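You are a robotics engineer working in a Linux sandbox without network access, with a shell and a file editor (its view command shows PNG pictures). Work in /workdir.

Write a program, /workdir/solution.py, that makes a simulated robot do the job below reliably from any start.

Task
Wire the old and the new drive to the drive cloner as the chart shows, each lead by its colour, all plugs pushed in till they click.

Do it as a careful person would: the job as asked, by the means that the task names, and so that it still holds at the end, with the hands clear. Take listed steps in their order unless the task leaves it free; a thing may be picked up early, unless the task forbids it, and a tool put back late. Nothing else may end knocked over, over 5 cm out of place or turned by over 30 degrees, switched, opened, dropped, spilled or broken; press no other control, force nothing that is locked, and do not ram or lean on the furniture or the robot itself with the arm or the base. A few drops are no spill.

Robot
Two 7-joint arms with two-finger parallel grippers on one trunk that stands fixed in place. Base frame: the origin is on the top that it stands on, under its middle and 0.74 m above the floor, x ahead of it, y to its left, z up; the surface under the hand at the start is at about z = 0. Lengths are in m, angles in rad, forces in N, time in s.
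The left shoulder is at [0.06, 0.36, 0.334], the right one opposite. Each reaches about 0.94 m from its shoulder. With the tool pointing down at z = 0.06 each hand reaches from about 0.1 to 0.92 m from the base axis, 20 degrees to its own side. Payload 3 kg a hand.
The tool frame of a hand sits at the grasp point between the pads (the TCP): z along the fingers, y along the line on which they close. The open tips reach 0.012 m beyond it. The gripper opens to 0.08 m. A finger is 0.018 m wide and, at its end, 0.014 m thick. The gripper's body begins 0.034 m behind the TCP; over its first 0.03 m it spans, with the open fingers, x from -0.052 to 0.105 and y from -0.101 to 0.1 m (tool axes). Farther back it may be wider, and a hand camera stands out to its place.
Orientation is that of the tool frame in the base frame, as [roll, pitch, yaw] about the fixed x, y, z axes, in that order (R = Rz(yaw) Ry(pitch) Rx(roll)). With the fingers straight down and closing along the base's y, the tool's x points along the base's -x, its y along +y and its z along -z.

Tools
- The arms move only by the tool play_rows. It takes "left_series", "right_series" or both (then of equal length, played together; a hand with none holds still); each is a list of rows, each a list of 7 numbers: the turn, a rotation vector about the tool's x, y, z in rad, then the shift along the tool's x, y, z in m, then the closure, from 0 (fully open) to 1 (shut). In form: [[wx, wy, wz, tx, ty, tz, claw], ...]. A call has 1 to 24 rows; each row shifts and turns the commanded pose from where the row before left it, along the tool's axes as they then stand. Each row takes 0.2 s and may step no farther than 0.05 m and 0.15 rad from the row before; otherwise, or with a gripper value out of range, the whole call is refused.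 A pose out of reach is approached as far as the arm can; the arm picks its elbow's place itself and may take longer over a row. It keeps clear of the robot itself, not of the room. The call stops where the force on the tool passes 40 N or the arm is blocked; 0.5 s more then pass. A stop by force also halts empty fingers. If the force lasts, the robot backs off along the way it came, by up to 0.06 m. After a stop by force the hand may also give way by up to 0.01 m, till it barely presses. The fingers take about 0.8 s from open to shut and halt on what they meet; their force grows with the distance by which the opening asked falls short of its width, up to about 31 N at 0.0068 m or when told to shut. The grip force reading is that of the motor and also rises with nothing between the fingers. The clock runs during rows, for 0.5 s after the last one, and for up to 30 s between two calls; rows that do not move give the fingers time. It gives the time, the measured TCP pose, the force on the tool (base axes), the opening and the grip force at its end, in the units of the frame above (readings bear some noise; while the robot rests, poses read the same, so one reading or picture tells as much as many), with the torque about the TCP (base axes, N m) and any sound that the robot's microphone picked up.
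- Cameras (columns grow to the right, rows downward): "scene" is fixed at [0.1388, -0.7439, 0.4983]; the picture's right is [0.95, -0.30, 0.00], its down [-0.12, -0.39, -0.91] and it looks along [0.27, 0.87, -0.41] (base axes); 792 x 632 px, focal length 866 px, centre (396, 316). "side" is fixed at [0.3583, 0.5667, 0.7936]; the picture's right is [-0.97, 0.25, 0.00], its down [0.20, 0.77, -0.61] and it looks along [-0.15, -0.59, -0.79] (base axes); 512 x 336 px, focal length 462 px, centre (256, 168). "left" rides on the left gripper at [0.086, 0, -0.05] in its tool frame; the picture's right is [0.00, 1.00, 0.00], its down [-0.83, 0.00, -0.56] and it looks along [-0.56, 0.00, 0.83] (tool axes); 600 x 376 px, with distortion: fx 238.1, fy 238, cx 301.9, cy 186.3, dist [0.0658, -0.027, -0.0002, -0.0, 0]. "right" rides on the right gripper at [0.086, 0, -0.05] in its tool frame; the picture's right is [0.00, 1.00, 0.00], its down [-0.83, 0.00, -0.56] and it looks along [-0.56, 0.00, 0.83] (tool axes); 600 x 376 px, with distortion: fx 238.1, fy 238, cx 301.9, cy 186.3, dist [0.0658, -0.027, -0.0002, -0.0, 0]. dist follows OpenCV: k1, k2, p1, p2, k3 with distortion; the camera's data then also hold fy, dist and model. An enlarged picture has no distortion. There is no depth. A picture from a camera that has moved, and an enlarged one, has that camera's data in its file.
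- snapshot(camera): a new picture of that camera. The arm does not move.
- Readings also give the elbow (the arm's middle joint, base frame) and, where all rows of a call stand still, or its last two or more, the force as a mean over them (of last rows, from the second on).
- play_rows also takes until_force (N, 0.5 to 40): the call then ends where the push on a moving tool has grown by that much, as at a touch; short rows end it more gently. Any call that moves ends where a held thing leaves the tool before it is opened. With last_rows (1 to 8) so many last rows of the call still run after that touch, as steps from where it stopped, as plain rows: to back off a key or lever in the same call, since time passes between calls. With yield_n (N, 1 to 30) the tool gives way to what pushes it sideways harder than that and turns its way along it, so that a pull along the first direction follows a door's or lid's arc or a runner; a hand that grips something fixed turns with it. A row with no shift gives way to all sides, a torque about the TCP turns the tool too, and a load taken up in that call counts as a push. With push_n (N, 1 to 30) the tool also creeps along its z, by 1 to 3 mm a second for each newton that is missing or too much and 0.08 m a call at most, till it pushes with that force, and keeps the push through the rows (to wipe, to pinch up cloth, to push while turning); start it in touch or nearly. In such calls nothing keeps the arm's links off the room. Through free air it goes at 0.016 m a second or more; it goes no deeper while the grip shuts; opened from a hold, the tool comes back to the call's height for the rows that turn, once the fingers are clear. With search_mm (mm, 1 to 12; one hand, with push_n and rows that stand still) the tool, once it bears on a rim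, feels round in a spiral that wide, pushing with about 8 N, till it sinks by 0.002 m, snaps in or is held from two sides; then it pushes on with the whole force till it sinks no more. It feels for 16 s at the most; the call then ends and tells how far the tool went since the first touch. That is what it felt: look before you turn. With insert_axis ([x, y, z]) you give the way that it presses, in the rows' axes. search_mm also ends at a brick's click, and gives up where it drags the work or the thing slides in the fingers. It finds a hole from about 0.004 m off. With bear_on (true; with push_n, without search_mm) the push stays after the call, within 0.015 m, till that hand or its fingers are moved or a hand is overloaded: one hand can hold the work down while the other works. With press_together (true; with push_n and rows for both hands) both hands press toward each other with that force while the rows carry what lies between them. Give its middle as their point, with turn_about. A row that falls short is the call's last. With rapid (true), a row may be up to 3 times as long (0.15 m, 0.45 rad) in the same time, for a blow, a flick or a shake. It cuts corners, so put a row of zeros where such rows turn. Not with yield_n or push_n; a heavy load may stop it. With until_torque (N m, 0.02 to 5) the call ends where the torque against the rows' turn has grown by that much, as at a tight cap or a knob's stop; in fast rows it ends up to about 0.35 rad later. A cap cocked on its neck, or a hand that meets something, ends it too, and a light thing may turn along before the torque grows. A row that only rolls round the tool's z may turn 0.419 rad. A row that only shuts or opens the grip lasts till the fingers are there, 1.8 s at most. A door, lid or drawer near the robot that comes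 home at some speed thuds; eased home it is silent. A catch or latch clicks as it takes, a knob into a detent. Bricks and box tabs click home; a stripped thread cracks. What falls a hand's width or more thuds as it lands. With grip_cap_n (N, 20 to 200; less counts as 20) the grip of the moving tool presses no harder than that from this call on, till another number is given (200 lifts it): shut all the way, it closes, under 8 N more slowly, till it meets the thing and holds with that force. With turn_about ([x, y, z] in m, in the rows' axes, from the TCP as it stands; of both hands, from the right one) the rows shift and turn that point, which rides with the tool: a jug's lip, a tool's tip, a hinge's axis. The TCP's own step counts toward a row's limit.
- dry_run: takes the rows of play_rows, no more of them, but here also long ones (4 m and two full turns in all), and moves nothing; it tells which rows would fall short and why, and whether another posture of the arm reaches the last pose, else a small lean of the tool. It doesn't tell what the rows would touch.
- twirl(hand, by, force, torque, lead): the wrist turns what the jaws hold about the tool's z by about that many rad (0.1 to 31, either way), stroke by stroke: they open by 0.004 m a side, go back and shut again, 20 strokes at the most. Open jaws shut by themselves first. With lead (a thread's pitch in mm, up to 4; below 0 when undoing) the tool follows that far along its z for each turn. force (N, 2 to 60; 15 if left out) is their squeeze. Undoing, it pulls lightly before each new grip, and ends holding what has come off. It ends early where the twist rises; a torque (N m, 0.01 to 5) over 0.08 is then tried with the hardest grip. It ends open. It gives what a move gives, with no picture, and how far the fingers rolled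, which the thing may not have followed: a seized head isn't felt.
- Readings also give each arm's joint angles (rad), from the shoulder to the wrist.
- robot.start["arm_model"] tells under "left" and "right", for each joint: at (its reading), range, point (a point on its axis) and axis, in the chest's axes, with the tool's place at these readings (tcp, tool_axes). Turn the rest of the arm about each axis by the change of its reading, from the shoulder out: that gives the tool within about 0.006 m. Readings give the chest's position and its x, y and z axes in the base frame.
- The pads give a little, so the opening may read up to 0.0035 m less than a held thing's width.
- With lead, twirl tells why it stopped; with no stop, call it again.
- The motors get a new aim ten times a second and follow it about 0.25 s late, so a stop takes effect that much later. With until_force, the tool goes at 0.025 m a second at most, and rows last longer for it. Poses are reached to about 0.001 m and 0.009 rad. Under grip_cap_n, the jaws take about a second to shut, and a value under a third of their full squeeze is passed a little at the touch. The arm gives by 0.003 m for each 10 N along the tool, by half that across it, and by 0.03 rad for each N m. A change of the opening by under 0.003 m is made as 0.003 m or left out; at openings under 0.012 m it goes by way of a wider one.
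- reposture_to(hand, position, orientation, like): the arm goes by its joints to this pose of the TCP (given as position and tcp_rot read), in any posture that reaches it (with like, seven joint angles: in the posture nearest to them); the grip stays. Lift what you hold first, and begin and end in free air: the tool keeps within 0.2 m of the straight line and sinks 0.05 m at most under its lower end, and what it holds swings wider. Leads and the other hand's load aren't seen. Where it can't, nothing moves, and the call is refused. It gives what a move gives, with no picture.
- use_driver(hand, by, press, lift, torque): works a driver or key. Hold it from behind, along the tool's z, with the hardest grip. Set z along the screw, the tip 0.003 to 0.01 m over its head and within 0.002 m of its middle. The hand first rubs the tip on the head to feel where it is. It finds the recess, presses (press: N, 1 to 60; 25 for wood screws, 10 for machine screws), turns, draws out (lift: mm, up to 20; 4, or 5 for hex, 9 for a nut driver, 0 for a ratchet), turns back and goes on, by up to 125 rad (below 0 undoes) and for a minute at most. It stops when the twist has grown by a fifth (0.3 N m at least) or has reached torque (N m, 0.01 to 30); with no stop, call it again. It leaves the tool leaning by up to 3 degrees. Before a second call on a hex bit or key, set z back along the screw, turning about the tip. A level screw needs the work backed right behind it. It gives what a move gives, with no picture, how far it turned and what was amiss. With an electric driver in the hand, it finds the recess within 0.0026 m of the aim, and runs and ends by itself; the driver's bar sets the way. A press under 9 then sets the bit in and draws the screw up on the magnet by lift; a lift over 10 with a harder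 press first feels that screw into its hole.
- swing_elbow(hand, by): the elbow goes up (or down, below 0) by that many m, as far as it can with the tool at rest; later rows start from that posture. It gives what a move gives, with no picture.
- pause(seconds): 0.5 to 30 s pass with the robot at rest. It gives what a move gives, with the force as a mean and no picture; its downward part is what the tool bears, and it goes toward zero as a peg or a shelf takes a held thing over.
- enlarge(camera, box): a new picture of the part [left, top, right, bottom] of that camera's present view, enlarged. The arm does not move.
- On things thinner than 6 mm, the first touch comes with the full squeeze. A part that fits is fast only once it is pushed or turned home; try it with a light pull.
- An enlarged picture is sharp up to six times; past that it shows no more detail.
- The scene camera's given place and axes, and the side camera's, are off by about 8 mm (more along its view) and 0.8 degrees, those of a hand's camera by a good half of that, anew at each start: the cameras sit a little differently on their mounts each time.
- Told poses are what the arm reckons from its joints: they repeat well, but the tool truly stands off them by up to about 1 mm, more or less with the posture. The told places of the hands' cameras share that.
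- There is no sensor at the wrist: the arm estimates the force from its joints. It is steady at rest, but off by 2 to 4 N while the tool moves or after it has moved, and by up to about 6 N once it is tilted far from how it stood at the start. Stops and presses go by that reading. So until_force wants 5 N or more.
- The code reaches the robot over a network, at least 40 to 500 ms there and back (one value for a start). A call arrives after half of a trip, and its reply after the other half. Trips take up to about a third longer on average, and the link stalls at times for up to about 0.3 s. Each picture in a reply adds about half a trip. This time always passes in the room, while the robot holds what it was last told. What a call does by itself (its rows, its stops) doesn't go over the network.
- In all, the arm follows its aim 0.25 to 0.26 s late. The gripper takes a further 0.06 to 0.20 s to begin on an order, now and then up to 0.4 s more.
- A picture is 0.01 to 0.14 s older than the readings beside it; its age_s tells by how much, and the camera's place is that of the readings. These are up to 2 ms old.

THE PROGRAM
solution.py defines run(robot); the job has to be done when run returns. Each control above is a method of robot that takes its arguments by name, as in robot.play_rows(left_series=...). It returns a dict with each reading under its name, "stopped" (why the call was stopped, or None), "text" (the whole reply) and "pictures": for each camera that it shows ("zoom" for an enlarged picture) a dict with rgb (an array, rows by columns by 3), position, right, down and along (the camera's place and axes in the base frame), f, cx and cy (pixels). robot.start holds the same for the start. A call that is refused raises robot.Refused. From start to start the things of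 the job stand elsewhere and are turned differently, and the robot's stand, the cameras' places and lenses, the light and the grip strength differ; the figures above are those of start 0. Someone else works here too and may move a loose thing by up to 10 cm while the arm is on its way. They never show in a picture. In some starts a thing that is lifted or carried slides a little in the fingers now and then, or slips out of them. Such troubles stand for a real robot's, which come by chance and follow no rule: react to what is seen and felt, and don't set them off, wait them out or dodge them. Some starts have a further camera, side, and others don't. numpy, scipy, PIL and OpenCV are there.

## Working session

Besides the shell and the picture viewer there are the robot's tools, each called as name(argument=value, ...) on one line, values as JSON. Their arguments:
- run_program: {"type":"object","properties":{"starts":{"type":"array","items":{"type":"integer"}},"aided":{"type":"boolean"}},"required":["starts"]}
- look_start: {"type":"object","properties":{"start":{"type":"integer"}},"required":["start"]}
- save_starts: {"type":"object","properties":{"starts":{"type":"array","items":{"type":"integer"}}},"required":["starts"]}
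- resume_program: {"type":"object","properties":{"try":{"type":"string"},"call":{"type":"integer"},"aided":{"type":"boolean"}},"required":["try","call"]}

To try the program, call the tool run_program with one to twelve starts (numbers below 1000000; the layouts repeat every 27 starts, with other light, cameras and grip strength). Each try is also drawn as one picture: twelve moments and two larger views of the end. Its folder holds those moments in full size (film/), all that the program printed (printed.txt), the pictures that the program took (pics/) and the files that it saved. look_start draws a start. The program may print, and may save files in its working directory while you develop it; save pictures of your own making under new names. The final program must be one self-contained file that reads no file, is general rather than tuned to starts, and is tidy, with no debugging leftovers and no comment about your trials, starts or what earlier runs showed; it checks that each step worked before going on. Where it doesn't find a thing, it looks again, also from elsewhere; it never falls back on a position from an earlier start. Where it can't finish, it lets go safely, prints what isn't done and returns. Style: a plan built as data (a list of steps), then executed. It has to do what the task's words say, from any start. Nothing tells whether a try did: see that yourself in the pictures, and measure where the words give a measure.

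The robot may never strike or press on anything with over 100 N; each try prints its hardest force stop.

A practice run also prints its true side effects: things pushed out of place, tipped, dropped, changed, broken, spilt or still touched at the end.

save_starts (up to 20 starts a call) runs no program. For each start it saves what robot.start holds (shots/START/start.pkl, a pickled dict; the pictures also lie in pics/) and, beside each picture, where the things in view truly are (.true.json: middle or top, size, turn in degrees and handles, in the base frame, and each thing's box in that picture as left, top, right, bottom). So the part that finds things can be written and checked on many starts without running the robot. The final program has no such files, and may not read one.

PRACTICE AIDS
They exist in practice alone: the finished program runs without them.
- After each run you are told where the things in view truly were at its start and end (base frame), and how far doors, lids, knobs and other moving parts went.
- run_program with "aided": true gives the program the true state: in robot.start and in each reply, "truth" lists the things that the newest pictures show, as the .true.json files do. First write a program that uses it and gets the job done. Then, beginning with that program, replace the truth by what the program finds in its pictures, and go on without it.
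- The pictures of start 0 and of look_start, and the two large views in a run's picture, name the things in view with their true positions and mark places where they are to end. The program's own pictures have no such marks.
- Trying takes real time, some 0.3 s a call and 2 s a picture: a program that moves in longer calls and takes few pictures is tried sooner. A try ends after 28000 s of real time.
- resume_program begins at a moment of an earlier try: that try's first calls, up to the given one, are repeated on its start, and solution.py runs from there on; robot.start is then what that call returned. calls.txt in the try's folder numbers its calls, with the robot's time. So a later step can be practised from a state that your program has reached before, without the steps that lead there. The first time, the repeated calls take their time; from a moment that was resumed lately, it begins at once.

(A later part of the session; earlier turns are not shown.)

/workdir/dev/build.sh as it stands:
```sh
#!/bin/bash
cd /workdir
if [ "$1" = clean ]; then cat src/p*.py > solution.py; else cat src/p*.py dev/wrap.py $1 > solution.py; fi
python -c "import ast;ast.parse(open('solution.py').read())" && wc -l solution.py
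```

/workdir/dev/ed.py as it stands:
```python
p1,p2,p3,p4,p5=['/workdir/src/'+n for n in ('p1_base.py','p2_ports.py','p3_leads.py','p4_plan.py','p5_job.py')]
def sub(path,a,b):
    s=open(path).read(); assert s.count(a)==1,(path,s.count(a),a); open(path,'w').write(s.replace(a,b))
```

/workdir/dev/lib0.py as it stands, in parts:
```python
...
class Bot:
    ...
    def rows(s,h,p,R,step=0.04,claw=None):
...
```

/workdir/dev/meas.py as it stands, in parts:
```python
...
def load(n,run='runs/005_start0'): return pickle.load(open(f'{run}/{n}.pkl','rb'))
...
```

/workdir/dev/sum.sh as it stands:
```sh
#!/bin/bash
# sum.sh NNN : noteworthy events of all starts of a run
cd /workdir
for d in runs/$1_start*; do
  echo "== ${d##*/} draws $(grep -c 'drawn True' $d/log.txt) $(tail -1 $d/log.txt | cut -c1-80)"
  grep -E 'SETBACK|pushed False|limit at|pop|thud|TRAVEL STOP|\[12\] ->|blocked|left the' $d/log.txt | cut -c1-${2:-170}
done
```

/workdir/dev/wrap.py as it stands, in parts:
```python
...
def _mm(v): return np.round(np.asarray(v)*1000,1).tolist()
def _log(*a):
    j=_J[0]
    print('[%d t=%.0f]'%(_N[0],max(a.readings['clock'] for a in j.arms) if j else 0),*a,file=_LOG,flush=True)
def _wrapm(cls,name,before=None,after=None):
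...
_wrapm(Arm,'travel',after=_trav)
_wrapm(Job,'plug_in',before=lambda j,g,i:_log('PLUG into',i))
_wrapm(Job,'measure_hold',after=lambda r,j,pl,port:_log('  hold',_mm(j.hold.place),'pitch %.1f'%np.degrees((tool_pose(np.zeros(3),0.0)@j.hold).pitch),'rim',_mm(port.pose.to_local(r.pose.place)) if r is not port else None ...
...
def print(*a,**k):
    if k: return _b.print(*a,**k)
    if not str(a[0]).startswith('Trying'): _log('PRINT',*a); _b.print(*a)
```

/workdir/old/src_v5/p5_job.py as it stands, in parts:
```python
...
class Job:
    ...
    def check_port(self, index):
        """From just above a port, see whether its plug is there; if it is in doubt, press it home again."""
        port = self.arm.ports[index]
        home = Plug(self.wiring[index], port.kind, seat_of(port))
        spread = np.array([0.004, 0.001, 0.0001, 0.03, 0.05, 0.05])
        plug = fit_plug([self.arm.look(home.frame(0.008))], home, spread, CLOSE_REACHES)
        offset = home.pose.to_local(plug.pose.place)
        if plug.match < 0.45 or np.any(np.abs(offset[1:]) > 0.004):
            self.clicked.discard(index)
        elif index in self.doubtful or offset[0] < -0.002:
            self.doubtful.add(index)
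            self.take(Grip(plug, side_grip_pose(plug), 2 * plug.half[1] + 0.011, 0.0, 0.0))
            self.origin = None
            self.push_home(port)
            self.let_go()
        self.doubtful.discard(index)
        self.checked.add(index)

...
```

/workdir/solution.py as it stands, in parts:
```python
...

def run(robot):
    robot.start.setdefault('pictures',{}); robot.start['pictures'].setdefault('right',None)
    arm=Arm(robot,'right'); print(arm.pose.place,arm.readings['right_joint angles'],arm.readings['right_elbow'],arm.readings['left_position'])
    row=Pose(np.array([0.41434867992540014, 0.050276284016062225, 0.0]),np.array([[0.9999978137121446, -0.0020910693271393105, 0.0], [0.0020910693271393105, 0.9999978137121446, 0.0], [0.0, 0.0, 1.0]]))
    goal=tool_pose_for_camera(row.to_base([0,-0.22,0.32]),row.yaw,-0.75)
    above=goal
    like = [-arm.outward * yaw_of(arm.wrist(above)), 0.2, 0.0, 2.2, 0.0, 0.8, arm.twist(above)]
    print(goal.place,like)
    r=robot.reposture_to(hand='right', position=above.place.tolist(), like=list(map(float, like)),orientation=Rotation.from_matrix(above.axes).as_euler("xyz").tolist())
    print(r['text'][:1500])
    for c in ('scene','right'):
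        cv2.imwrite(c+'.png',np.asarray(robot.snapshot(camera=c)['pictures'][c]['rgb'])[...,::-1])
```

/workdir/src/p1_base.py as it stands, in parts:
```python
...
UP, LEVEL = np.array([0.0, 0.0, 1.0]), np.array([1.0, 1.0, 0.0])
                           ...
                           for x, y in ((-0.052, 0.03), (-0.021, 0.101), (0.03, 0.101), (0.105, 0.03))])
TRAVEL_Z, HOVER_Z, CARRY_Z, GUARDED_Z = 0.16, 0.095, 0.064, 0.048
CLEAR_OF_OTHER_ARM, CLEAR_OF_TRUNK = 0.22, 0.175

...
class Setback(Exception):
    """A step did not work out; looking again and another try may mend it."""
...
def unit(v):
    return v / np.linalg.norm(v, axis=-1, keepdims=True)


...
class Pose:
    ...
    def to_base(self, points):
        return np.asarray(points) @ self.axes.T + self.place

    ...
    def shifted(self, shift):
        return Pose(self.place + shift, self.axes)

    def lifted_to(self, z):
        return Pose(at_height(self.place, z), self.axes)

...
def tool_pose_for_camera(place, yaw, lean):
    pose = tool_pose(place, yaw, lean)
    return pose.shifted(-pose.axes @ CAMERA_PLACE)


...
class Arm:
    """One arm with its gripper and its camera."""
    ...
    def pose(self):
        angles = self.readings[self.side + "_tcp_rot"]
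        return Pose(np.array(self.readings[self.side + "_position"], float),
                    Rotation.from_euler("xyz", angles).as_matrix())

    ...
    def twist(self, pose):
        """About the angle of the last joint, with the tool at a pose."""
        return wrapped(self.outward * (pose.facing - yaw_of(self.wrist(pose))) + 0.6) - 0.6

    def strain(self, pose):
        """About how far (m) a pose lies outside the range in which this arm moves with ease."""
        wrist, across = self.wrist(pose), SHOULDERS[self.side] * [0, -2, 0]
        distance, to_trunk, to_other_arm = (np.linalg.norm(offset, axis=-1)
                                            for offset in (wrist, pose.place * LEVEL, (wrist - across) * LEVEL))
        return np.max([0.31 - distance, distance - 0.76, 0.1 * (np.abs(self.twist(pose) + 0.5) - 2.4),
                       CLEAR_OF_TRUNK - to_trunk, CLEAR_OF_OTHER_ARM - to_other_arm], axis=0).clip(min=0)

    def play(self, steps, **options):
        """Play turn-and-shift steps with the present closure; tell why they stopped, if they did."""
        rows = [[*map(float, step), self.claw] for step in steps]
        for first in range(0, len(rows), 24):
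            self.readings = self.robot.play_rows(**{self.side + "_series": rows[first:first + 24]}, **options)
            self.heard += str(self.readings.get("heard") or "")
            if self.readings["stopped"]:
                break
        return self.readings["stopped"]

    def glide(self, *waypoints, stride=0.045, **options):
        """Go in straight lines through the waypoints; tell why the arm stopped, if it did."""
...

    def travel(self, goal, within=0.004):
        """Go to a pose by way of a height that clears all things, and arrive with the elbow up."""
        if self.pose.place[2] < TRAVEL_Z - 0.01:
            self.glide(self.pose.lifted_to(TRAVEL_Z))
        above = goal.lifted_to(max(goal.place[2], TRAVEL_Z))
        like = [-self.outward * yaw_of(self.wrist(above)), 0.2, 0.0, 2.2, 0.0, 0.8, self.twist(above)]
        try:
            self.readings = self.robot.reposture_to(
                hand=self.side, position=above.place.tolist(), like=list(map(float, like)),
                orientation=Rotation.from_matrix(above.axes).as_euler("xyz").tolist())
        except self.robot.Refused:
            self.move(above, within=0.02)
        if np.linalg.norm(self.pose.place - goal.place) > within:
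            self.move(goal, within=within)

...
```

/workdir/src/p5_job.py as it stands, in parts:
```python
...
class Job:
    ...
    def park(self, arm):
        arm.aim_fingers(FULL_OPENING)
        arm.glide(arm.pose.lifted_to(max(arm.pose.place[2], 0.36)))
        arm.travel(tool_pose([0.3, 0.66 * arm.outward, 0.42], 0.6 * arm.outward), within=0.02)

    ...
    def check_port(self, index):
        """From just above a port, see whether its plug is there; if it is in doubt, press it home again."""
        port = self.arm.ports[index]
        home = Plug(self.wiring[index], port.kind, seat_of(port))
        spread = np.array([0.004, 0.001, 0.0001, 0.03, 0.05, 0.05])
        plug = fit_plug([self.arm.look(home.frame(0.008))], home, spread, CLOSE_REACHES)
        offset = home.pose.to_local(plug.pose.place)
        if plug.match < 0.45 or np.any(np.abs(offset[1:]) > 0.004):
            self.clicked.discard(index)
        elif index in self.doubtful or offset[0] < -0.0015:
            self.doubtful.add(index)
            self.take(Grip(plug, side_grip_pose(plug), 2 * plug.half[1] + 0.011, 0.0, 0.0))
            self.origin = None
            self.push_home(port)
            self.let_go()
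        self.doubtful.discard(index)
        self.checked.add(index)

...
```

```bash
cd /workdir/dev && python - <<'E'
from ed import *
sub(p1,"TRAVEL_Z, HOVER_Z, CARRY_Z, GUARDED_Z = 0.16,","TRAVEL_Z, HOVER_Z, CARRY_Z, GUARDED_Z = 0.2,")
sub(p1,"CLEAR_OF_OTHER_ARM, CLEAR_OF_TRUNK = 0.22, 0.175","CLEAR_OF_OWN_SHOULDER, CLEAR_OF_OTHER_ARM, CLEAR_OF_TRUNK = 0.34, 0.22, 0.175")
sub(p1,"""    def play(self, steps, **options):
""","""    def note(self, readings):
        \"\"\"Keep a move's readings and sounds; tell why it stopped, if it did.\"\"\"
        self.readings = readings
        self.heard += str(readings.get("heard") or "")
        return readings["stopped"]

    def play(self, steps, **options):
""")
sub(p1,"""            self.readings = self.robot.play_rows(**{self.side + "_series": rows[first:first + 24]}, **options)
            self.heard += str(self.readings.get("heard") or "")
            if self.readings["stopped"]:
                break
""","""            if self.note(self.robot.play_rows(**{self.side + "_series": rows[first:first + 24]}, **options)):
                break
""")
sub(p1,"""    def travel(self, goal, within=0.004):
        \"\"\"Go to a pose by way of a height that clears all things, and arrive with the elbow up.\"\"\"
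        if self.pose.place[2] < TRAVEL_Z - 0.01:
            self.glide(self.pose.lifted_to(TRAVEL_Z))
""","""    def rise(self, height=TRAVEL_Z):
        \"\"\"Go up till the hand clears all things, and out from the shoulder if the arm is cramped.\"\"\"
        if self.pose.place[2] < HOVER_Z - 0.01:
            self.glide(self.pose.lifted_to(HOVER_Z), stride=0.02)
        for farther in (0.0, 0.03, 0.06):
            if self.pose.place[2] < height - 0.015:
                wrist = self.wrist(self.pose) * LEVEL
                outward = unit(wrist) * max(CLEAR_OF_OWN_SHOULDER + farther - np.linalg.norm(wrist), 0.0)
                self.glide(self.pose.shifted(outward).lifted_to(height))
        if self.pose.place[2] < TRAVEL_Z - 0.03:
            raise Setback(f"the {self.side} hand does not get clear of the bench")

    def travel(self, goal, within=0.004):
        \"\"\"Go to a pose by way of a height that clears all things, and arrive with the elbow up.\"\"\"
        self.rise()
""")
sub(p1,"""            self.readings = self.robot.reposture_to(
                hand=self.side, position=above.place.tolist(), like=list(map(float, like)),
                orientation=Rotation.from_matrix(above.axes).as_euler("xyz").tolist())
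        except self.robot.Refused:
""","""            if self.note(self.robot.reposture_to(
                    hand=self.side, position=above.place.tolist(), like=list(map(float, like)),
                    orientation=Rotation.from_matrix(above.axes).as_euler("xyz").tolist())):
                raise Setback(f"the {self.side} arm {self.readings['stopped']}")
        except self.robot.Refused:
""")
sub(p5,"""        arm.glide(arm.pose.lifted_to(max(arm.pose.place[2], 0.36)))
""","""        arm.rise(0.36)
""")
sub(p5,"offset[0] < -0.0015","offset[0] < -0.002")
import pickle
d=pickle.load(open('/workdir/runs/023_start50055/s0153.pkl','rb'))
src=open('/workdir/src/p1_base.py').read()
src+='''
def run(robot):
    robot.start.setdefault('pictures',{}); robot.start['pictures'].setdefault('right',None)
    arm=Arm(robot,'right'); arm.claw=0.4
    show=lambda: print(arm.pose.place,arm.readings['right_joint angles'],arm.readings['right_elbow'],arm.readings['stopped'])
    note=arm.note
    def n2(r):
        x=note(r); show(); return x
    arm.note=n2
    show()
    row=Pose(np.array(%r),np.array(%r))
    arm.travel(tool_pose_for_camera(row.to_base([0,-0.22,0.32]),row.yaw,-0.75),within=0.03)
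'''%(d['row'][0].tolist(),d['row'][1].tolist())
open('/workdir/solution.py','w').write(src)
E
```

```text
(no output)
```

resume_program(try="023_start50055", call=139)

```text
start 50055: the program ran to its end; ended at 226 s after 4 calls; force stops 0; side effects: none; picture: runs/025_start50055/film.png
truly, at the start (base frame, m): yellow power lead middle [0.192, 0.118, 0.004]; yellow plug middle [0.277, 0.177, 0.005], turned -81.0 degrees; yellow plug middle [0.29, 0.083, 0.005], turned -83.0 degrees; red data lead middle [0.254, 0.186, 0.003]; red plug middle [0.344, 0.235, 0.005], turned -88.0 degrees; red plug middle [0.349, 0.146, 0.005], turned -86.0 degrees; blue data lead middle [0.274, -0.223, 0.003]; blue plug middle [0.343, -0.147, 0.005], turned -69.0 degrees; blue plug middle [0.376, -0.231, 0.005], turned -69.0 degrees; green power lead middle [0.22, -0.01, 0.003]; green plug middle [0.312, 0.037, 0.005], turned -88.0 degrees; green plug middle [0.314, -0.053, 0.005], turned -88.0 degrees; wiring chart middle [0.645, 0.052, 0.133], turned -90.0 degrees
truly, at the end (base frame, m): yellow power lead middle [0.216, 0.123, 0.003]; yellow plug middle [0.324, 0.142, 0.006], turned -99.0 degrees; yellow plug middle [0.29, 0.083, 0.005], turned -83.0 degrees; red data lead middle [0.327, 0.175, 0.019]; red plug middle [0.402, 0.28, 0.036], turned -89.0 degrees; red plug middle [0.402, 0.075, 0.037], turned -90.0 degrees; blue data lead middle [0.217, -0.212, 0.003]; blue plug middle [0.259, -0.125, 0.005], turned -64.0 degrees; blue plug middle [0.338, -0.222, 0.005], turned -78.0 degrees; green power lead middle [0.22, -0.01, 0.003]; green plug middle [0.312, 0.037, 0.005], turned -88.0 degrees; green plug middle [0.314, -0.053,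 0.005], turned -88.0 degrees; wiring chart middle [0.645, 0.052, 0.133], turned -90.0 degrees; red scrap tray middle [0.23, -0.465, 0.013], turned -90.0 degrees
[ 0.2484 -0.128   0.0948] [2.864, 0.538, -1.571, 2.946, 1.248, 0.501, 0.101] [-0.0731, -0.2358, 0.605] None
[ 0.2507 -0.1269  0.0967] [2.857, 0.649, -1.552, 2.93, 1.312, 0.609, 0.066] [-0.101, -0.2271, 0.5851] None
[ 0.253  -0.1232  0.1005] [2.857, 0.721, -1.553, 2.916, 1.332, 0.679, 0.059] [-0.1179, -0.2219, 0.57] None
[ 0.3162 -0.0415  0.1998] [2.735, 0.871, -1.766, 2.618, 1.012, 1.002, 0.201] [-0.121, -0.194, 0.5501] None
[ 0.444  -0.1698  0.224 ] [-0.241, 0.262, 0.618, 2.079, 0.124, 1.545, 0.363] [0.214, -0.3489, 0.622] None
```

```bash
cd /workdir/dev && python - <<'E'
from ed import *
sub(p1,"""                outward = unit(wrist) * max(CLEAR_OF_OWN_SHOULDER + farther - np.linalg.norm(wrist), 0.0)
                self.glide(self.pose.shifted(outward).lifted_to(height))
""","""                lacking = CLEAR_OF_OWN_SHOULDER + farther - np.linalg.norm(wrist)
                if lacking > 0.005:
                    self.glide(self.pose.shifted(lacking * unit(wrist)), stride=0.02)
                self.glide(self.pose.lifted_to(height))
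""")
s=open('/workdir/solution.py').read()
open('/workdir/solution.py','w').write(open(p1).read()+s[s.index('\ndef run(robot)'):])
E
```

```text
(no output)
```

resume_program(try="023_start50055", call=139)

```text
start 50055: the program ran to its end; ended at 225 s after 3 calls; force stops 0; side effects: none; picture: runs/026_start50055/film.png
truly, at the start (base frame, m): yellow power lead middle [0.192, 0.118, 0.004]; yellow plug middle [0.277, 0.177, 0.005], turned -81.0 degrees; yellow plug middle [0.29, 0.083, 0.005], turned -83.0 degrees; red data lead middle [0.254, 0.186, 0.003]; red plug middle [0.344, 0.235, 0.005], turned -88.0 degrees; red plug middle [0.349, 0.146, 0.005], turned -86.0 degrees; blue data lead middle [0.274, -0.223, 0.003]; blue plug middle [0.343, -0.147, 0.005], turned -69.0 degrees; blue plug middle [0.376, -0.231, 0.005], turned -69.0 degrees; green power lead middle [0.22, -0.01, 0.003]; green plug middle [0.312, 0.037, 0.005], turned -88.0 degrees; green plug middle [0.314, -0.053, 0.005], turned -88.0 degrees; wiring chart middle [0.645, 0.052, 0.133], turned -90.0 degrees
truly, at the end (base frame, m): yellow power lead middle [0.216, 0.123, 0.003]; yellow plug middle [0.324, 0.142, 0.006], turned -99.0 degrees; yellow plug middle [0.29, 0.083, 0.005], turned -83.0 degrees; red data lead middle [0.327, 0.175, 0.019]; red plug middle [0.402, 0.28, 0.036], turned -89.0 degrees; red plug middle [0.402, 0.075, 0.037], turned -90.0 degrees; blue data lead middle [0.217, -0.212, 0.003]; blue plug middle [0.259, -0.125, 0.005], turned -64.0 degrees; blue plug middle [0.338, -0.222, 0.005], turned -78.0 degrees; green power lead middle [0.22, -0.01, 0.003]; green plug middle [0.312, 0.037, 0.005], turned -88.0 degrees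; green plug middle [0.314, -0.053, 0.005], turned -88.0 degrees; wiring chart middle [0.645, 0.052, 0.133], turned -90.0 degrees; small hard drive middle [0.215, 0.637, 0.04], turned -90.0 degrees; small hard drive middle [0.215, 0.603, 0.04], turned -90.0 degrees; twin drive cage middle [0.194, 0.707, 0.023], turned -90.0 degrees
[ 0.2484 -0.128   0.0948] [2.864, 0.538, -1.571, 2.946, 1.248, 0.501, 0.101] [-0.0731, -0.2358, 0.605] None
[ 0.2789 -0.0882  0.0939] [2.616, 0.555, -1.414, 2.8, 1.173, 0.529, 0.127] [-0.053, -0.2011, 0.5961] None
[ 0.279  -0.0888  0.2006] [2.857, 1.211, -1.833, 2.773, 1.19, 1.262, 0.089] [-0.1939, -0.2019, 0.465] None
[ 0.4444 -0.1701  0.2242] [-0.243, 0.265, 0.616, 2.075, 0.127, 1.55, 0.36] [0.215, -0.349, 0.6211] None
```

```bash
cd /workdir/dev && python - <<'E'
from ed import *
sub(p1,"""        distance, to_trunk, to_other_arm = (np.linalg.norm(offset, axis=-1)
                                            for offset in (wrist, pose.place * LEVEL, (wrist - across) * LEVEL))
        return np.max([0.31 - distance, distance - 0.76, 0.1 * (np.abs(self.twist(pose) + 0.5) - 2.4),
                       CLEAR_OF_TRUNK - to_trunk, CLEAR_OF_OTHER_ARM - to_other_arm], axis=0).clip(min=0)
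""","""        distance = np.linalg.norm(wrist, axis=-1)
        to_shoulder, to_other_arm, to_trunk = np.linalg.norm([wrist, wrist - across, pose.place] * LEVEL, axis=-1)
        return np.max([0.31 - distance, distance - 0.76, 0.1 * (np.abs(self.twist(pose) + 0.5) - 2.4),
                       0.1 * (CLEAR_OF_OWN_SHOULDER - to_shoulder), CLEAR_OF_OTHER_ARM - to_other_arm,
                       CLEAR_OF_TRUNK - to_trunk], axis=0).clip(min=0)
""")
s=open('wrap.py').read()
s=s.replace("_wrapm(Job,'plug_in',before","""def _rise(r,arm,*a):
    q=arm.readings[arm.side+'_joint angles']
    if abs(q[0])>2.3 or q[1]>1.0 and arm.readings[arm.side+'_elbow'][0]<0: _log('  CONTORTED',arm.side,_mm(arm.pose.place),q)
_wrapm(Arm,'rise',after=_rise)
_wrapm(Arm,'note',after=lambda r,arm,R:r and 'limit at' in r and _log('  FORCE',r[:100],_mm(arm.pose.place)))
_wrapm(Job,'plug_in',before""")
open('wrap.py','w').write(s)
E
sed -i 's/SETBACK|/SETBACK|CONTORTED|/' sum.sh; cd .. && dev/build.sh && awk 'length>120' src/*.py; cd dev; python t10.py 023_start50055 124 green | tail -8;  python t10.py 019_start1001 426 blue | tail -4; cp -r ../src ../old/src_v7
```

```text
1545 solution.py
   opt blue [343.0, -147.0, 5.0] right slack 0.000 grip 0.0 place 2.6 ([-100.0, 20.0, 0.0], -21)
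   opt blue [343.0, -147.0, 5.0] left slack 0.010 grip 0.6 place 1.6 ([-100.0, 30.0, 1.0], -21)
   opt blue [343.0, -147.0, 5.0] right slack 0.010 grip 0.6 place 2.9 ([-120.0, 50.0, 1.0], -21)
   opt blue [343.0, -147.0, 5.0] left slack 0.020 grip 0.8 place 1.5 ([-90.0, 30.0, 1.0], -21)
   opt blue [343.0, -147.0, 5.0] right slack 0.020 grip 0.8 place 3.0 ([-120.0, 60.0, 1.0], -21)
   opt blue [343.0, -147.0, 5.0] left slack 0.040 grip 1.3 place 2.2 ([-80.0, 20.0, 1.0], -9)
TAKE left blue [343.0, -147.0, 5.0] slack 0.0 clash 0.0 cost 0.0 [339.0, -148.0, 13.0] 21
1.2s
   opt blue [233.0, -239.0, 6.0] left slack 0.000 grip 1.5 place 0.2 ([-0.0, 20.0, 0.0], -3)
   opt blue [233.0, -239.0, 6.0] left slack 0.000 grip 1.0 place 0.2 ([-0.0, 20.0, -1.0], -3)
TAKE left blue [233.0, -239.0, 6.0] slack 0.0 clash 0.0 cost 1.0 [229.0, -239.0, 14.0] 3
0.2s
```

run_program(starts=[50055,27001,27004,27007,27008,27010,27011,27013,27014,27016,27017,27018])

```text
start 50055: the program ran to its end; ended at 760 s after 480 calls; force stops 0; side effects: none; picture: runs/027_start50055/film.png
truly, at the start (base frame, m): yellow power lead middle [0.192, 0.118, 0.004]; yellow plug middle [0.277, 0.177, 0.005], turned -81.0 degrees; yellow plug middle [0.29, 0.083, 0.005], turned -83.0 degrees; red data lead middle [0.254, 0.186, 0.003]; red plug middle [0.344, 0.235, 0.005], turned -88.0 degrees; red plug middle [0.349, 0.146, 0.005], turned -86.0 degrees; blue data lead middle [0.274, -0.223, 0.003]; blue plug middle [0.343, -0.147, 0.005], turned -69.0 degrees; blue plug middle [0.376, -0.231, 0.005], turned -69.0 degrees; green power lead middle [0.22, -0.01, 0.003]; green plug middle [0.312, 0.037, 0.005], turned -88.0 degrees; green plug middle [0.314, -0.053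, 0.005], turned -88.0 degrees; wiring chart middle [0.645, 0.052, 0.133], turned -90.0 degrees
truly, at the end (base frame, m): yellow power lead middle [0.311, 0.171, 0.024]; yellow plug middle [0.402, 0.22, 0.037], turned -90.0 degrees; yellow plug middle [0.402, 0.122, 0.036], turned -89.0 degrees; red data lead middle [0.324, 0.179, 0.022]; red plug middle [0.402, 0.28, 0.036], turned -89.0 degrees; red plug middle [0.402, 0.076, 0.036], turned -94.0 degrees; blue data lead middle [0.324, -0.078, 0.027]; blue plug middle [0.402, 0.025, 0.037], turned -91.0 degrees; blue plug middle [0.402, -0.18, 0.036], turned -91.0 degrees; green power lead middle [0.312, -0.071, 0.02]; green plug middle [0.402, -0.022, 0.036], turned -90.0 degrees; green plug middle [0.402, -0.12, 0.036], turned -90.0 degrees; thumb nut middle [0.235, -0.646, 0.102], turned -90.0 degrees; thumb nut middle [0.195, -0.606, 0.102], turned -90.0 degrees; fan guard middle [0.215, -0.626, 0.091], turned -90.0 degrees; new filter middle [0.215, -0.626, 0.083], turned -90.0 degrees
All plugs are in.

start 27001: the program ran to its end; ended at 768 s after 496 calls; force stops 0; side effects: none; picture: runs/027_start27001/film.png
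truly, at the start (base frame, m): yellow power lead middle [0.234, -0.017, 0.003]; yellow plug middle [0.301, 0.062, 0.005], turned -65.0 degrees; yellow plug middle [0.337, -0.019, 0.005], turned -68.0 degrees; red data lead middle [0.276, 0.12, 0.003]; red plug middle [0.353, 0.188, 0.005], turned -75.0 degrees; red plug middle [0.377, 0.101, 0.005], turned -75.0 degrees; blue data lead middle [0.247, -0.352, 0.003]; blue plug middle [0.298, -0.262, 0.005], turned -56.0 degrees; blue plug middle [0.348, -0.336, 0.005], turned -56.0 degrees; green power lead middle [0.244, -0.123, 0.003]; green plug middle [0.334, -0.082, 0.005], turned -92.0 degrees; green plug middle [0.339, -0.168, 0.005], turned -93.0 degrees; wiring chart middle [0.641, -0.028, 0.133], turned -88.0 degrees
truly, at the end (base frame, m): yellow power lead middle [0.312, 0.071, 0.02]; yellow plug middle [0.402, 0.12, 0.036], turned -90.0 degrees; yellow plug middle [0.402, 0.022, 0.036], turned -90.0 degrees; red data lead middle [0.324, 0.077, 0.027]; red plug middle [0.402, 0.18, 0.036], turned -89.0 degrees; red plug middle [0.402, -0.025, 0.037], turned -90.0 degrees; blue data lead middle [0.324, -0.178, 0.027]; blue plug middle [0.402, -0.075, 0.037], turned -90.0 degrees; blue plug middle [0.402, -0.28, 0.036], turned -91.0 degrees; green power lead middle [0.312, -0.17, 0.02]; green plug middle [0.402, -0.122, 0.036], turned -90.0 degrees; green plug middle [0.402, -0.22, 0.037], turned -90.0 degrees; thumb nut middle [0.235, -0.746, 0.102], turned -90.0 degrees; thumb nut middle [0.195, -0.706, 0.102], turned -90.0 degrees; fan guard middle [0.215, -0.726, 0.091], turned -90.0 degrees; new filter middle [0.215, -0.726, 0.083], turned -90.0 degrees
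All plugs are in.

start 27004: the program ran to its end; ended at 737 s after 527 calls; force stops 0; side effects: none; picture: runs/027_start27004/film.png
truly, at the start (base frame, m): yellow power lead middle [0.254, 0.07, 0.003]; yellow plug middle [0.35, 0.109, 0.005], turned -94.0 degrees; yellow plug middle [0.344, 0.019, 0.005], turned -94.0 degrees; red data lead middle [0.251, 0.249, 0.003]; red plug middle [0.352, 0.231, 0.005], turned -126.0 degrees; red plug middle [0.3, 0.158, 0.005], turned -126.0 degrees; blue data lead middle [0.192, -0.147, 0.004]; blue plug middle [0.294, -0.148, 0.005], turned -118.0 degrees; blue plug middle [0.255, -0.229, 0.005], turned -116.0 degrees; green power lead middle [0.219, -0.103, 0.003]; green plug middle [0.27, -0.015, 0.005], turned -56.0 degrees; green plug middle [0.322, -0.088, 0.005], turned -57.0 degrees; wiring chart middle [0.64, 0.018, 0.133], turned -89.0 degrees
truly, at the end (base frame, m): yellow power lead middle [0.312, 0.121, 0.019]; yellow plug middle [0.402, 0.17, 0.036], turned -90.0 degrees; yellow plug middle [0.402, 0.072, 0.036], turned -90.0 degrees; red data lead middle [0.325, 0.128, 0.026]; red plug middle [0.402, 0.23, 0.036], turned -89.0 degrees; red plug middle [0.402, 0.025, 0.036], turned -89.0 degrees; blue data lead middle [0.324, -0.128, 0.023]; blue plug middle [0.402, -0.025, 0.036], turned -89.0 degrees; blue plug middle [0.402, -0.23, 0.036], turned -91.0 degrees; green power lead middle [0.312, -0.12, 0.022]; green plug middle [0.402, -0.072, 0.036], turned -90.0 degrees; green plug middle [0.402, -0.17, 0.036], turned -90.0 degrees; thumb nut middle [0.235, -0.696, 0.102], turned -90.0 degrees; thumb nut middle [0.195, -0.656, 0.102], turned -90.0 degrees; fan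 guard middle [0.215, -0.676, 0.091], turned -90.0 degrees; new filter middle [0.215, -0.676, 0.083], turned -90.0 degrees
All plugs are in.

start 27007: the program ran to its end; ended at 866 s after 530 calls; force stops 0; side effects: none; picture: runs/027_start27007/film.png
truly, at the start (base frame, m): yellow power lead middle [0.243, 0.044, 0.003]; yellow plug middle [0.343, 0.068, 0.005], turned -103.0 degrees; yellow plug middle [0.323, -0.02, 0.005], turned -103.0 degrees; red data lead middle [0.293, 0.168, 0.003]; red plug middle [0.376, 0.229, 0.005], turned -80.0 degrees; red plug middle [0.392, 0.14, 0.005], turned -80.0 degrees; blue data lead middle [0.285, -0.158, 0.003]; blue plug middle [0.388, -0.168, 0.005], turned -122.0 degrees; blue plug middle [0.34, -0.245, 0.005], turned -122.0 degrees; green power lead middle [0.248, -0.114, 0.004]; green plug middle [0.35, -0.103, 0.005], turned -109.0 degrees; green plug middle [0.32, -0.188, 0.005], turned -110.0 degrees; wiring chart middle [0.644, -0.05, 0.133], turned -90.0 degrees; leaflet middle [0.494, -0.75, 0.133], turned -90.0 degrees
truly, at the end (base frame, m): yellow power lead middle [0.312, 0.071, 0.019]; yellow plug middle [0.402, 0.12, 0.036], turned -90.0 degrees; yellow plug middle [0.402, 0.022, 0.036], turned -90.0 degrees; red data lead middle [0.324, 0.078, 0.027]; red plug middle [0.402, 0.18, 0.036], turned -88.0 degrees; red plug middle [0.402, -0.025, 0.037], turned -91.0 degrees; blue data lead middle [0.327, -0.181, 0.025]; blue plug middle [0.402, -0.075, 0.036], turned -90.0 degrees; blue plug middle [0.402, -0.28, 0.036], turned -90.0 degrees; green power lead middle [0.312, -0.17, 0.02]; green plug middle [0.402, -0.122, 0.036], turned -90.0 degrees; green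 plug middle [0.402, -0.22, 0.036], turned -90.0 degrees; thumb nut middle [0.235, -0.746, 0.102], turned -90.0 degrees; thumb nut middle [0.195, -0.706, 0.102], turned -90.0 degrees; fan guard middle [0.215, -0.726, 0.091], turned -90.0 degrees; new filter middle [0.215, -0.726, 0.083], turned -90.0 degrees
All plugs are in.

start 27008: the program ran to its end; ended at 880 s after 530 calls; force stops 0; side effects: none; picture: runs/027_start27008/film.png
truly, at the start (base frame, m): yellow power lead middle [0.219, 0.102, 0.003]; yellow plug middle [0.319, 0.126, 0.005], turned -102.0 degrees; yellow plug middle [0.3, 0.038, 0.005], turned -102.0 degrees; red data lead middle [0.134, 0.164, 0.003]; red plug middle [0.233, 0.193, 0.005], turned -100.0 degrees; red plug middle [0.218, 0.104, 0.006], turned -99.0 degrees; blue data lead middle [0.111, -0.149, 0.003]; blue plug middle [0.177, -0.069, 0.005], turned -65.0 degrees; blue plug middle [0.212, -0.148, 0.005], turned -63.0 degrees; green power lead middle [0.204, -0.061, 0.003]; green plug middle [0.293, -0.01, 0.005], turned -85.0 degrees; green plug middle [0.299, -0.1, 0.005], turned -86.0 degrees; wiring chart middle [0.594, -0.014, 0.133], turned -89.0 degrees
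truly, at the end (base frame, m): yellow power lead middle [0.262, 0.121, 0.02]; yellow plug middle [0.352, 0.17, 0.037], turned -89.0 degrees; yellow plug middle [0.352, 0.072, 0.036], turned -90.0 degrees; red data lead middle [0.274, 0.127, 0.027]; red plug middle [0.352, 0.23, 0.036], turned -88.0 degrees; red plug middle [0.352, 0.025, 0.036], turned -90.0 degrees; blue data lead middle [0.274, -0.127, 0.023]; blue plug middle [0.352, -0.025, 0.036], turned -90.0 degrees; blue plug middle [0.352, -0.229, 0.036], turned -92.0 degrees; green power lead middle [0.262, -0.118, 0.022]; green plug middle [0.352, -0.072, 0.036], turned -89.0 degrees; green plug middle [0.352, -0.17, 0.036], turned -90.0 degrees; thumb nut middle [0.185, -0.696, 0.102], turned -90.0 degrees; fan guard middle [0.165, -0.676, 0.091], turned -90.0 degrees; new filter middle [0.165, -0.676, 0.083], turned -90.0 degrees; leaflet middle [0.444, -0.7, 0.133], turned -90.0 degrees
All plugs are in.

start 27010: the program ran to its end; ended at 827 s after 551 calls; force stops 0; side effects: none; picture: runs/027_start27010/film.png
truly, at the start (base frame, m): yellow power lead middle [0.277, 0.057, 0.003]; yellow plug middle [0.37, 0.102, 0.005], turned -90.0 degrees; yellow plug middle [0.37, 0.012, 0.005], turned -90.0 degrees; red data lead middle [0.231, 0.233, 0.003]; red plug middle [0.312, 0.295, 0.005], turned -78.0 degrees; red plug middle [0.331, 0.207, 0.005], turned -78.0 degrees; blue data lead middle [0.276, -0.176, 0.006]; blue plug middle [0.356, -0.109, 0.005], turned -77.0 degrees; blue plug middle [0.375, -0.197, 0.005], turned -77.0 degrees; green power lead middle [0.196, -0.091, 0.003]; green plug middle [0.288, -0.044, 0.005], turned -88.0 degrees; green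 plug middle [0.29, -0.133, 0.005], turned -88.0 degrees; wiring chart middle [0.646, -0.001, 0.133], turned -90.0 degrees
truly, at the end (base frame, m): yellow power lead middle [0.312, 0.121, 0.02]; yellow plug middle [0.402, 0.17, 0.036], turned -90.0 degrees; yellow plug middle [0.402, 0.072, 0.036], turned -90.0 degrees; red data lead middle [0.324, 0.129, 0.026]; red plug middle [0.402, 0.23, 0.036], turned -89.0 degrees; red plug middle [0.402, 0.025, 0.036], turned -90.0 degrees; blue data lead middle [0.324, -0.129, 0.024]; blue plug middle [0.402, -0.026, 0.036], turned -87.0 degrees; blue plug middle [0.402, -0.23, 0.036], turned -92.0 degrees; green power lead middle [0.311, -0.12, 0.026]; green plug middle [0.402, -0.072, 0.036], turned -90.0 degrees; green plug middle [0.402, -0.17, 0.036], turned -90.0 degrees; thumb nut middle [0.235, -0.696, 0.102], turned -90.0 degrees; thumb nut middle [0.195, -0.656, 0.102], turned -90.0 degrees; fan guard middle [0.215, -0.676, 0.091], turned -90.0 degrees; new filter middle [0.215, -0.676, 0.083], turned -90.0 degrees
All plugs are in.

start 27011: the program ran to its end; ended at 842 s after 576 calls; force stops 0; side effects: none; picture: runs/027_start27011/film.png
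truly, at the start (base frame, m): yellow power lead middle [0.208, -0.028, 0.003]; yellow plug middle [0.263, 0.059, 0.005], turned -58.0 degrees; yellow plug middle [0.31, -0.017, 0.005], turned -58.0 degrees; red data lead middle [0.308, 0.256, 0.003]; red plug middle [0.411, 0.253, 0.005], turned -117.0 degrees; red plug middle [0.37, 0.173, 0.005], turned -117.0 degrees; blue data lead middle [0.286, -0.176, 0.003]; blue plug middle [0.366, -0.11, 0.005], turned -76.0 degrees; blue plug middle [0.387, -0.198, 0.005], turned -76.0 degrees; green power lead middle [0.188, -0.097, 0.005]; green plug middle [0.289, -0.074, 0.005], turned -102.0 degrees; green plug middle [0.267, -0.16, 0.005], turned -100.0 degrees; wiring chart middle [0.644, -0.05, 0.133], turned -90.0 degrees
truly, at the end (base frame, m): yellow power lead middle [0.312, 0.071, 0.02]; yellow plug middle [0.402, 0.12, 0.036], turned -90.0 degrees; yellow plug middle [0.402, 0.022, 0.036], turned -91.0 degrees; red data lead middle [0.324, 0.077, 0.027]; red plug middle [0.402, 0.18, 0.036], turned -89.0 degrees; red plug middle [0.402, -0.025, 0.036], turned -91.0 degrees; blue data lead middle [0.325, -0.178, 0.021]; blue plug middle [0.402, -0.075, 0.036], turned -89.0 degrees; blue plug middle [0.402, -0.28, 0.036], turned -91.0 degrees; green power lead middle [0.312, -0.167, 0.02]; green plug middle [0.402, -0.122, 0.036], turned -90.0 degrees; green plug middle [0.402, -0.22, 0.036], turned -90.0 degrees; thumb nut middle [0.235, -0.746, 0.102], turned -90.0 degrees; thumb nut middle [0.195, -0.706, 0.102], turned -90.0 degrees; fan guard middle [0.215, -0.726, 0.091], turned -90.0 degrees; new filter middle [0.215, -0.726, 0.083], turned -90.0 degrees
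All plugs are in.

start 27013: the program ran to its end; ended at 865 s after 576 calls; force stops 0; side effects: none; picture: runs/027_start27013/film.png
truly, at the start (base frame, m): yellow power lead middle [0.296, 0.076, 0.008]; yellow plug middle [0.387, 0.115, 0.005], turned -88.0 degrees; yellow plug middle [0.383, 0.025, 0.005], turned -90.0 degrees; red data lead middle [0.293, 0.287, 0.003]; red plug middle [0.39, 0.321, 0.005], turned -96.0 degrees; red plug middle [0.38, 0.231, 0.005], turned -96.0 degrees; blue data lead middle [0.19, -0.027, 0.003]; blue plug middle [0.283, -0.028, 0.005], turned -122.0 degrees; blue plug middle [0.258, -0.116, 0.005], turned -125.0 degrees; green power lead middle [0.22, 0.071, 0.003]; green plug middle [0.318, 0.108, 0.005], turned -90.0 degrees; green plug middle [0.307, 0.022, 0.005], turned -93.0 degrees; wiring chart middle [0.644, 0.05, 0.133], turned -90.0 degrees
truly, at the end (base frame, m): yellow power lead middle [0.318, 0.176, 0.022]; yellow plug middle [0.402, 0.22, 0.036], turned -90.0 degrees; yellow plug middle [0.402, 0.122, 0.036], turned -90.0 degrees; red data lead middle [0.323, 0.176, 0.03]; red plug middle [0.402, 0.28, 0.036], turned -89.0 degrees; red plug middle [0.402, 0.075, 0.036], turned -90.0 degrees; blue data lead middle [0.324, -0.077, 0.023]; blue plug middle [0.402, 0.025, 0.036], turned -89.0 degrees; blue plug middle [0.402, -0.18, 0.036], turned -91.0 degrees; green power lead middle [0.312, -0.071, 0.022]; green plug middle [0.402, -0.022, 0.036], turned -90.0 degrees; green plug middle [0.402, -0.12, 0.036], turned -90.0 degrees; thumb nut middle [0.235, -0.646, 0.102], turned -90.0 degrees; thumb nut middle [0.195, -0.606, 0.102], turned -90.0 degrees; fan guard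 middle [0.215, -0.626, 0.091], turned -90.0 degrees; new filter middle [0.215, -0.626, 0.083], turned -90.0 degrees
All plugs are in.

start 27014: the program ran to its end; ended at 996 s after 587 calls; force stops 1, the hardest at 40 N; side effects: none; picture: runs/027_start27014/film.png
truly, at the start (base frame, m): yellow power lead middle [0.166, -0.014, 0.003]; yellow plug middle [0.244, 0.053, 0.005], turned -75.0 degrees; yellow plug middle [0.267, -0.034, 0.005], turned -75.0 degrees; red data lead middle [0.196, 0.163, 0.003]; red plug middle [0.262, 0.242, 0.005], turned -66.0 degrees; red plug middle [0.299, 0.16, 0.005], turned -66.0 degrees; blue data lead middle [0.191, -0.193, 0.003]; blue plug middle [0.278, -0.137, 0.005], turned -83.0 degrees; blue plug middle [0.288, -0.226, 0.005], turned -83.0 degrees; green power lead middle [0.246, -0.064, 0.004]; green plug middle [0.338, -0.022, 0.005], turned -91.0 degrees; green plug middle [0.336, -0.112, 0.005], turned -91.0 degrees; wiring chart middle [0.598, -0.038, 0.133], turned -90.0 degrees; leaflet middle [0.444, -0.75, 0.133], turned -90.0 degrees
truly, at the end (base frame, m): yellow power lead middle [0.262, 0.071, 0.019]; yellow plug middle [0.352, 0.12, 0.036], turned -90.0 degrees; yellow plug middle [0.352, 0.022, 0.036], turned -91.0 degrees; red data lead middle [0.274, 0.077, 0.026]; red plug middle [0.352, 0.18, 0.036], turned -89.0 degrees; red plug middle [0.352, -0.025, 0.037], turned -90.0 degrees; blue data lead middle [0.274, -0.177, 0.023]; blue plug middle [0.352, -0.075, 0.036], turned -88.0 degrees; blue plug middle [0.352, -0.28, 0.036], turned -91.0 degrees; green power lead middle [0.263, -0.169, 0.023]; green plug middle [0.352, -0.122, 0.036], turned -90.0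 degrees; green plug middle [0.353, -0.22, 0.036], turned -90.0 degrees; thumb nut middle [0.185, -0.746, 0.102], turned -90.0 degrees; thumb nut middle [0.145, -0.706, 0.102], turned -90.0 degrees; fan guard middle [0.165, -0.726, 0.091], turned -90.0 degrees; new filter middle [0.165, -0.726, 0.083], turned -90.0 degrees
All plugs are in.

start 27016: the program ran to its end; ended at 604 s after 417 calls; force stops 0; side effects: none; picture: runs/027_start27016/film.png
truly, at the start (base frame, m): yellow power lead middle [0.222, 0.027, 0.003]; yellow plug middle [0.313, 0.078, 0.005], turned -81.0 degrees; yellow plug middle [0.315, -0.002, 0.005], turned -80.0 degrees; red data lead middle [0.148, 0.194, 0.003]; red plug middle [0.25, 0.182, 0.005], turned -122.0 degrees; red plug middle [0.202, 0.106, 0.005], turned -122.0 degrees; blue data lead middle [0.268, -0.15, 0.003]; blue plug middle [0.368, -0.172, 0.005], turned -128.0 degrees; blue plug middle [0.313, -0.243, 0.005], turned -128.0 degrees; green power lead middle [0.202, -0.082, 0.004]; green plug middle [0.297, -0.064, 0.005], turned -107.0 degrees; green plug middle [0.286, -0.149, 0.005], turned -106.0 degrees; wiring chart middle [0.64, -0.032, 0.133], turned -90.0 degrees; leaflet middle [0.494, -0.75, 0.133], turned -90.0 degrees
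truly, at the end (base frame, m): yellow power lead middle [0.312, 0.071, 0.02]; yellow plug middle [0.402, 0.12, 0.036], turned -90.0 degrees; yellow plug middle [0.402, 0.022, 0.036], turned -90.0 degrees; red data lead middle [0.324, 0.077, 0.027]; red plug middle [0.402, 0.18, 0.036], turned -89.0 degrees; red plug middle [0.402, -0.025, 0.036], turned -90.0 degrees; blue data lead middle [0.326, -0.174, 0.018]; blue plug middle [0.402, -0.075, 0.036], turned -88.0 degrees; blue plug middle [0.402, -0.279, 0.036], turned -94.0 degrees; green power lead middle [0.311, -0.17, 0.024]; green plug middle [0.402, -0.122, 0.037], turned -90.0 degrees; green plug middle [0.402, -0.22, 0.036], turned -90.0 degrees; thumb nut middle [0.235, -0.746, 0.102], turned -90.0 degrees; thumb nut middle [0.195, -0.706, 0.102], turned -90.0 degrees; fan guard middle [0.215, -0.726, 0.091], turned -90.0 degrees; new filter middle [0.215, -0.726, 0.083], turned -90.0 degrees
All plugs are in.

start 27017: the program ran to its end; ended at 956 s after 554 calls; force stops 0; side effects: none; picture: runs/027_start27017/film.png
truly, at the start (base frame, m): yellow power lead middle [0.288, -0.083, 0.003]; yellow plug middle [0.379, -0.035, 0.005], turned -88.0 degrees; yellow plug middle [0.382, -0.125, 0.005], turned -88.0 degrees; red data lead middle [0.27, 0.06, 0.003]; red plug middle [0.323, 0.148, 0.005], turned -57.0 degrees; red plug middle [0.372, 0.072, 0.005], turned -57.0 degrees; blue data lead middle [0.281, -0.317, 0.003]; blue plug middle [0.37, -0.265, 0.005], turned -85.0 degrees; blue plug middle [0.378, -0.354, 0.005], turned -85.0 degrees; green power lead middle [0.205, -0.099, 0.004]; green plug middle [0.301, -0.061, 0.006], turned -94.0 degrees;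 green plug middle [0.294, -0.151, 0.005], turned -94.0 degrees; wiring chart middle [0.643, -0.058, 0.133], turned -89.0 degrees; red scrap tray middle [0.23, -0.565, 0.013], turned -90.0 degrees
truly, at the end (base frame, m): yellow power lead middle [0.316, 0.055, 0.02]; yellow plug middle [0.402, 0.12, 0.036], turned -90.0 degrees; yellow plug middle [0.402, 0.022, 0.036], turned -90.0 degrees; red data lead middle [0.325, 0.078, 0.021]; red plug middle [0.402, 0.18, 0.036], turned -89.0 degrees; red plug middle [0.402, -0.024, 0.036], turned -91.0 degrees; blue data lead middle [0.324, -0.177, 0.027]; blue plug middle [0.402, -0.075, 0.036], turned -89.0 degrees; blue plug middle [0.402, -0.28, 0.037], turned -91.0 degrees; green power lead middle [0.314, -0.161, 0.019]; green plug middle [0.402, -0.122, 0.036], turned -90.0 degrees; green plug middle [0.402, -0.22, 0.036], turned -91.0 degrees; thumb nut middle [0.235, -0.746, 0.102], turned -90.0 degrees; thumb nut middle [0.195, -0.706, 0.102], turned -90.0 degrees; fan guard middle [0.215, -0.726, 0.091], turned -90.0 degrees; new filter middle [0.215, -0.726, 0.083], turned -90.0 degrees
All plugs are in.

start 27018: the program ran to its end; ended at 944 s after 615 calls; force stops 0; side effects: none; picture: runs/027_start27018/film.png
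truly, at the start (base frame, m): yellow power lead middle [0.208, 0.063, 0.003]; yellow plug middle [0.286, 0.13, 0.005], turned -75.0 degrees; yellow plug middle [0.309, 0.043, 0.005], turned -75.0 degrees; red data lead middle [0.294, 0.204, 0.003]; red plug middle [0.394, 0.228, 0.005], turned -103.0 degrees; red plug middle [0.374, 0.14, 0.005], turned -103.0 degrees; blue data lead middle [0.278, -0.212, 0.003]; blue plug middle [0.38, -0.2, 0.005], turned -109.0 degrees; blue plug middle [0.35, -0.285, 0.005], turned -109.0 degrees; green power lead middle [0.275, -0.014, 0.003]; green plug middle [0.368, 0.04, 0.005], turned -92.0 degrees; green plug middle [0.364, -0.05, 0.005], turned -92.0 degrees; wiring chart middle [0.646, -0.016, 0.133], turned -89.0 degrees
truly, at the end (base frame, m): yellow power lead middle [0.312, 0.121, 0.022]; yellow plug middle [0.402, 0.17, 0.036], turned -90.0 degrees; yellow plug middle [0.402, 0.072, 0.036], turned -90.0 degrees; red data lead middle [0.324, 0.127, 0.023]; red plug middle [0.402, 0.229, 0.036], turned -87.0 degrees; red plug middle [0.402, 0.026, 0.036], turned -92.0 degrees; blue data lead middle [0.324, -0.128, 0.027]; blue plug middle [0.402, -0.025, 0.037], turned -90.0 degrees; blue plug middle [0.402, -0.229, 0.036], turned -92.0 degrees; green power lead middle [0.314, -0.134, 0.021]; green plug middle [0.402, -0.072, 0.037], turned -89.0 degrees; green plug middle [0.402, -0.17, 0.036], turned -90.0 degrees; thumb nut middle [0.235, -0.696, 0.102], turned -90.0 degrees; thumb nut middle [0.195, -0.656, 0.102], turned -90.0 degrees; fan guard middle [0.215, -0.676, 0.091], turned -90.0 degrees; new filter middle [0.215, -0.676, 0.083], turned -90.0 degrees
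All plugs are in.
```

```bash
cd /workdir && dev/sum.sh 027 220
```

```text
== 027_start27001 draws 5 [496 t=768] PRINT All plugs are in.
== 027_start27004 draws 6 [527 t=737] PRINT All plugs are in.
== 027_start27007 draws 6 [530 t=865] PRINT All plugs are in.
== 027_start27008 draws 6 [530 t=880] PRINT All plugs are in.
== 027_start27010 draws 7 [551 t=827] PRINT All plugs are in.
== 027_start27011 draws 7 [576 t=842] PRINT All plugs are in.
[320 t=444] SETBACK in take the fingers close to 0.0324 m on the green lead
== 027_start27013 draws 8 [576 t=865] PRINT All plugs are in.
== 027_start27014 draws 8 [587 t=995] PRINT All plugs are in.
[87 t=128]   FORCE stopped in row 6 (left hand): the force on the tool passed its limit at 40 N (the readings are from  [305.8, -110.2, 12.4]
[88 t=128]   play left [7] -> row 6 (left hand): the force on the tool passed its limit at 40 N (the readings are from after the stop) None [305.8, -110.2, 12.4] F [0.3, 0.4, 2.5] w 0.0156 []
== 027_start27016 draws 2 [417 t=604] PRINT All plugs are in.
== 027_start27017 draws 7 [554 t=955] PRINT All plugs are in.
== 027_start27018 draws 9 [615 t=944] PRINT All plugs are in.
== 027_start50055 draws 4 [480 t=759] PRINT All plugs are in.
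```

```bash
cd /workdir && grep -E '^\[(7[5-9]|8[0-9]|9[0-5]) ' runs/027_start27014/log.txt | grep -v '\]        ' | cut -c1-220; sed -n '83,91p' runs/027_start27014/calls.txt; cat > solution.py <<'E'
import numpy as np, cv2
from scipy.spatial.transform import Rotation as R
def run(robot):
    s=robot.start
    print(s['left_position'],s['left_width'],s['left_contact_force'],s['left_joint angles'])
    c=1-0.016/0.08
    def go(dz,n,**k):
        nonlocal s
        ax=R.from_euler('xyz',s['left_tcp_rot']).as_matrix()
        d=np.array([0,0,dz])@ax/n
        s=robot.play_rows(left_series=[[0,0,0,*map(float,d),c]]*n,**k)
        print(round(dz*1000,1),n,k,s['left_position'],s['left_contact_force'],(s['stopped'] or '')[:80])
    def pic(n):
        r=robot.enlarge(camera='left',box=[200,200,400,326]); cv2.imwrite(n+'.png',np.asarray(r['pictures']['zoom']['rgb'])[...,::-1])
    pic('a')
    go(0.0125-s['left_position'][2],6,until_force=7)
    pic('b')
    for k in range(6):
        go(0.0155-s['left_position'][2],2)
        go(0.0125-0.0003*k-s['left_position'][2],6+k//2,until_force=7)
E
```

```text
[78 t=101] survey right [69, 72, 75, 78]
[78 t=101] #### order ['blue', 'green', 'yellow', 'red'] blue
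[78 t=101] DRAW [('green', 1)] True
[80 t=112] take left green [337.7, -111.3, 5.8] yaw -1 pitch 1 roll -1 m0.99 tool [307.7, -111.0, 12.5] yaw 1 lean -0 clash 0.7 cost 1.3 slack 0.010 strain 0.000
[83 t=117]   fit 83 green [335.3, -111.6, 5.6] yaw -1 pitch 1 roll -0 m1.00 moved [-2.4, -0.4, -0.1]
[87 t=128]   FORCE stopped in row 6 (left hand): the force on the tool passed its limit at 40 N (the readings are from  [305.8, -110.2, 12.4]
[88 t=128]   play left [7] -> row 6 (left hand): the force on the tool passed its limit at 40 N (the readings are from after the stop) None [305.8, -110.2, 12.4] F [0.3, 0.4, 2.5] w 0.0156 []
[89 t=129]   took w 0.0027 [306.1, -110.3, 12.4] yaw 1 lean -0 [1.042, 0.571, 0.038, 2.239, -0.047, 0.335, 1.134]
[92 t=139]   play left [7] -> row 5 (left hand): TOUCH None [167.7, -121.2, 16.0] F [-0.2, 0.6, 3.0] w 0.0027 []
83 117.7 s enlarge
84 119.7 s play_rows
85 120.7 s play_rows
86 122.9 s play_rows
87 125.2 s play_rows
88 127.5 s play_rows
89 128.7 s play_rows
90 135.8 s play_rows
91 137.1 s play_rows
```

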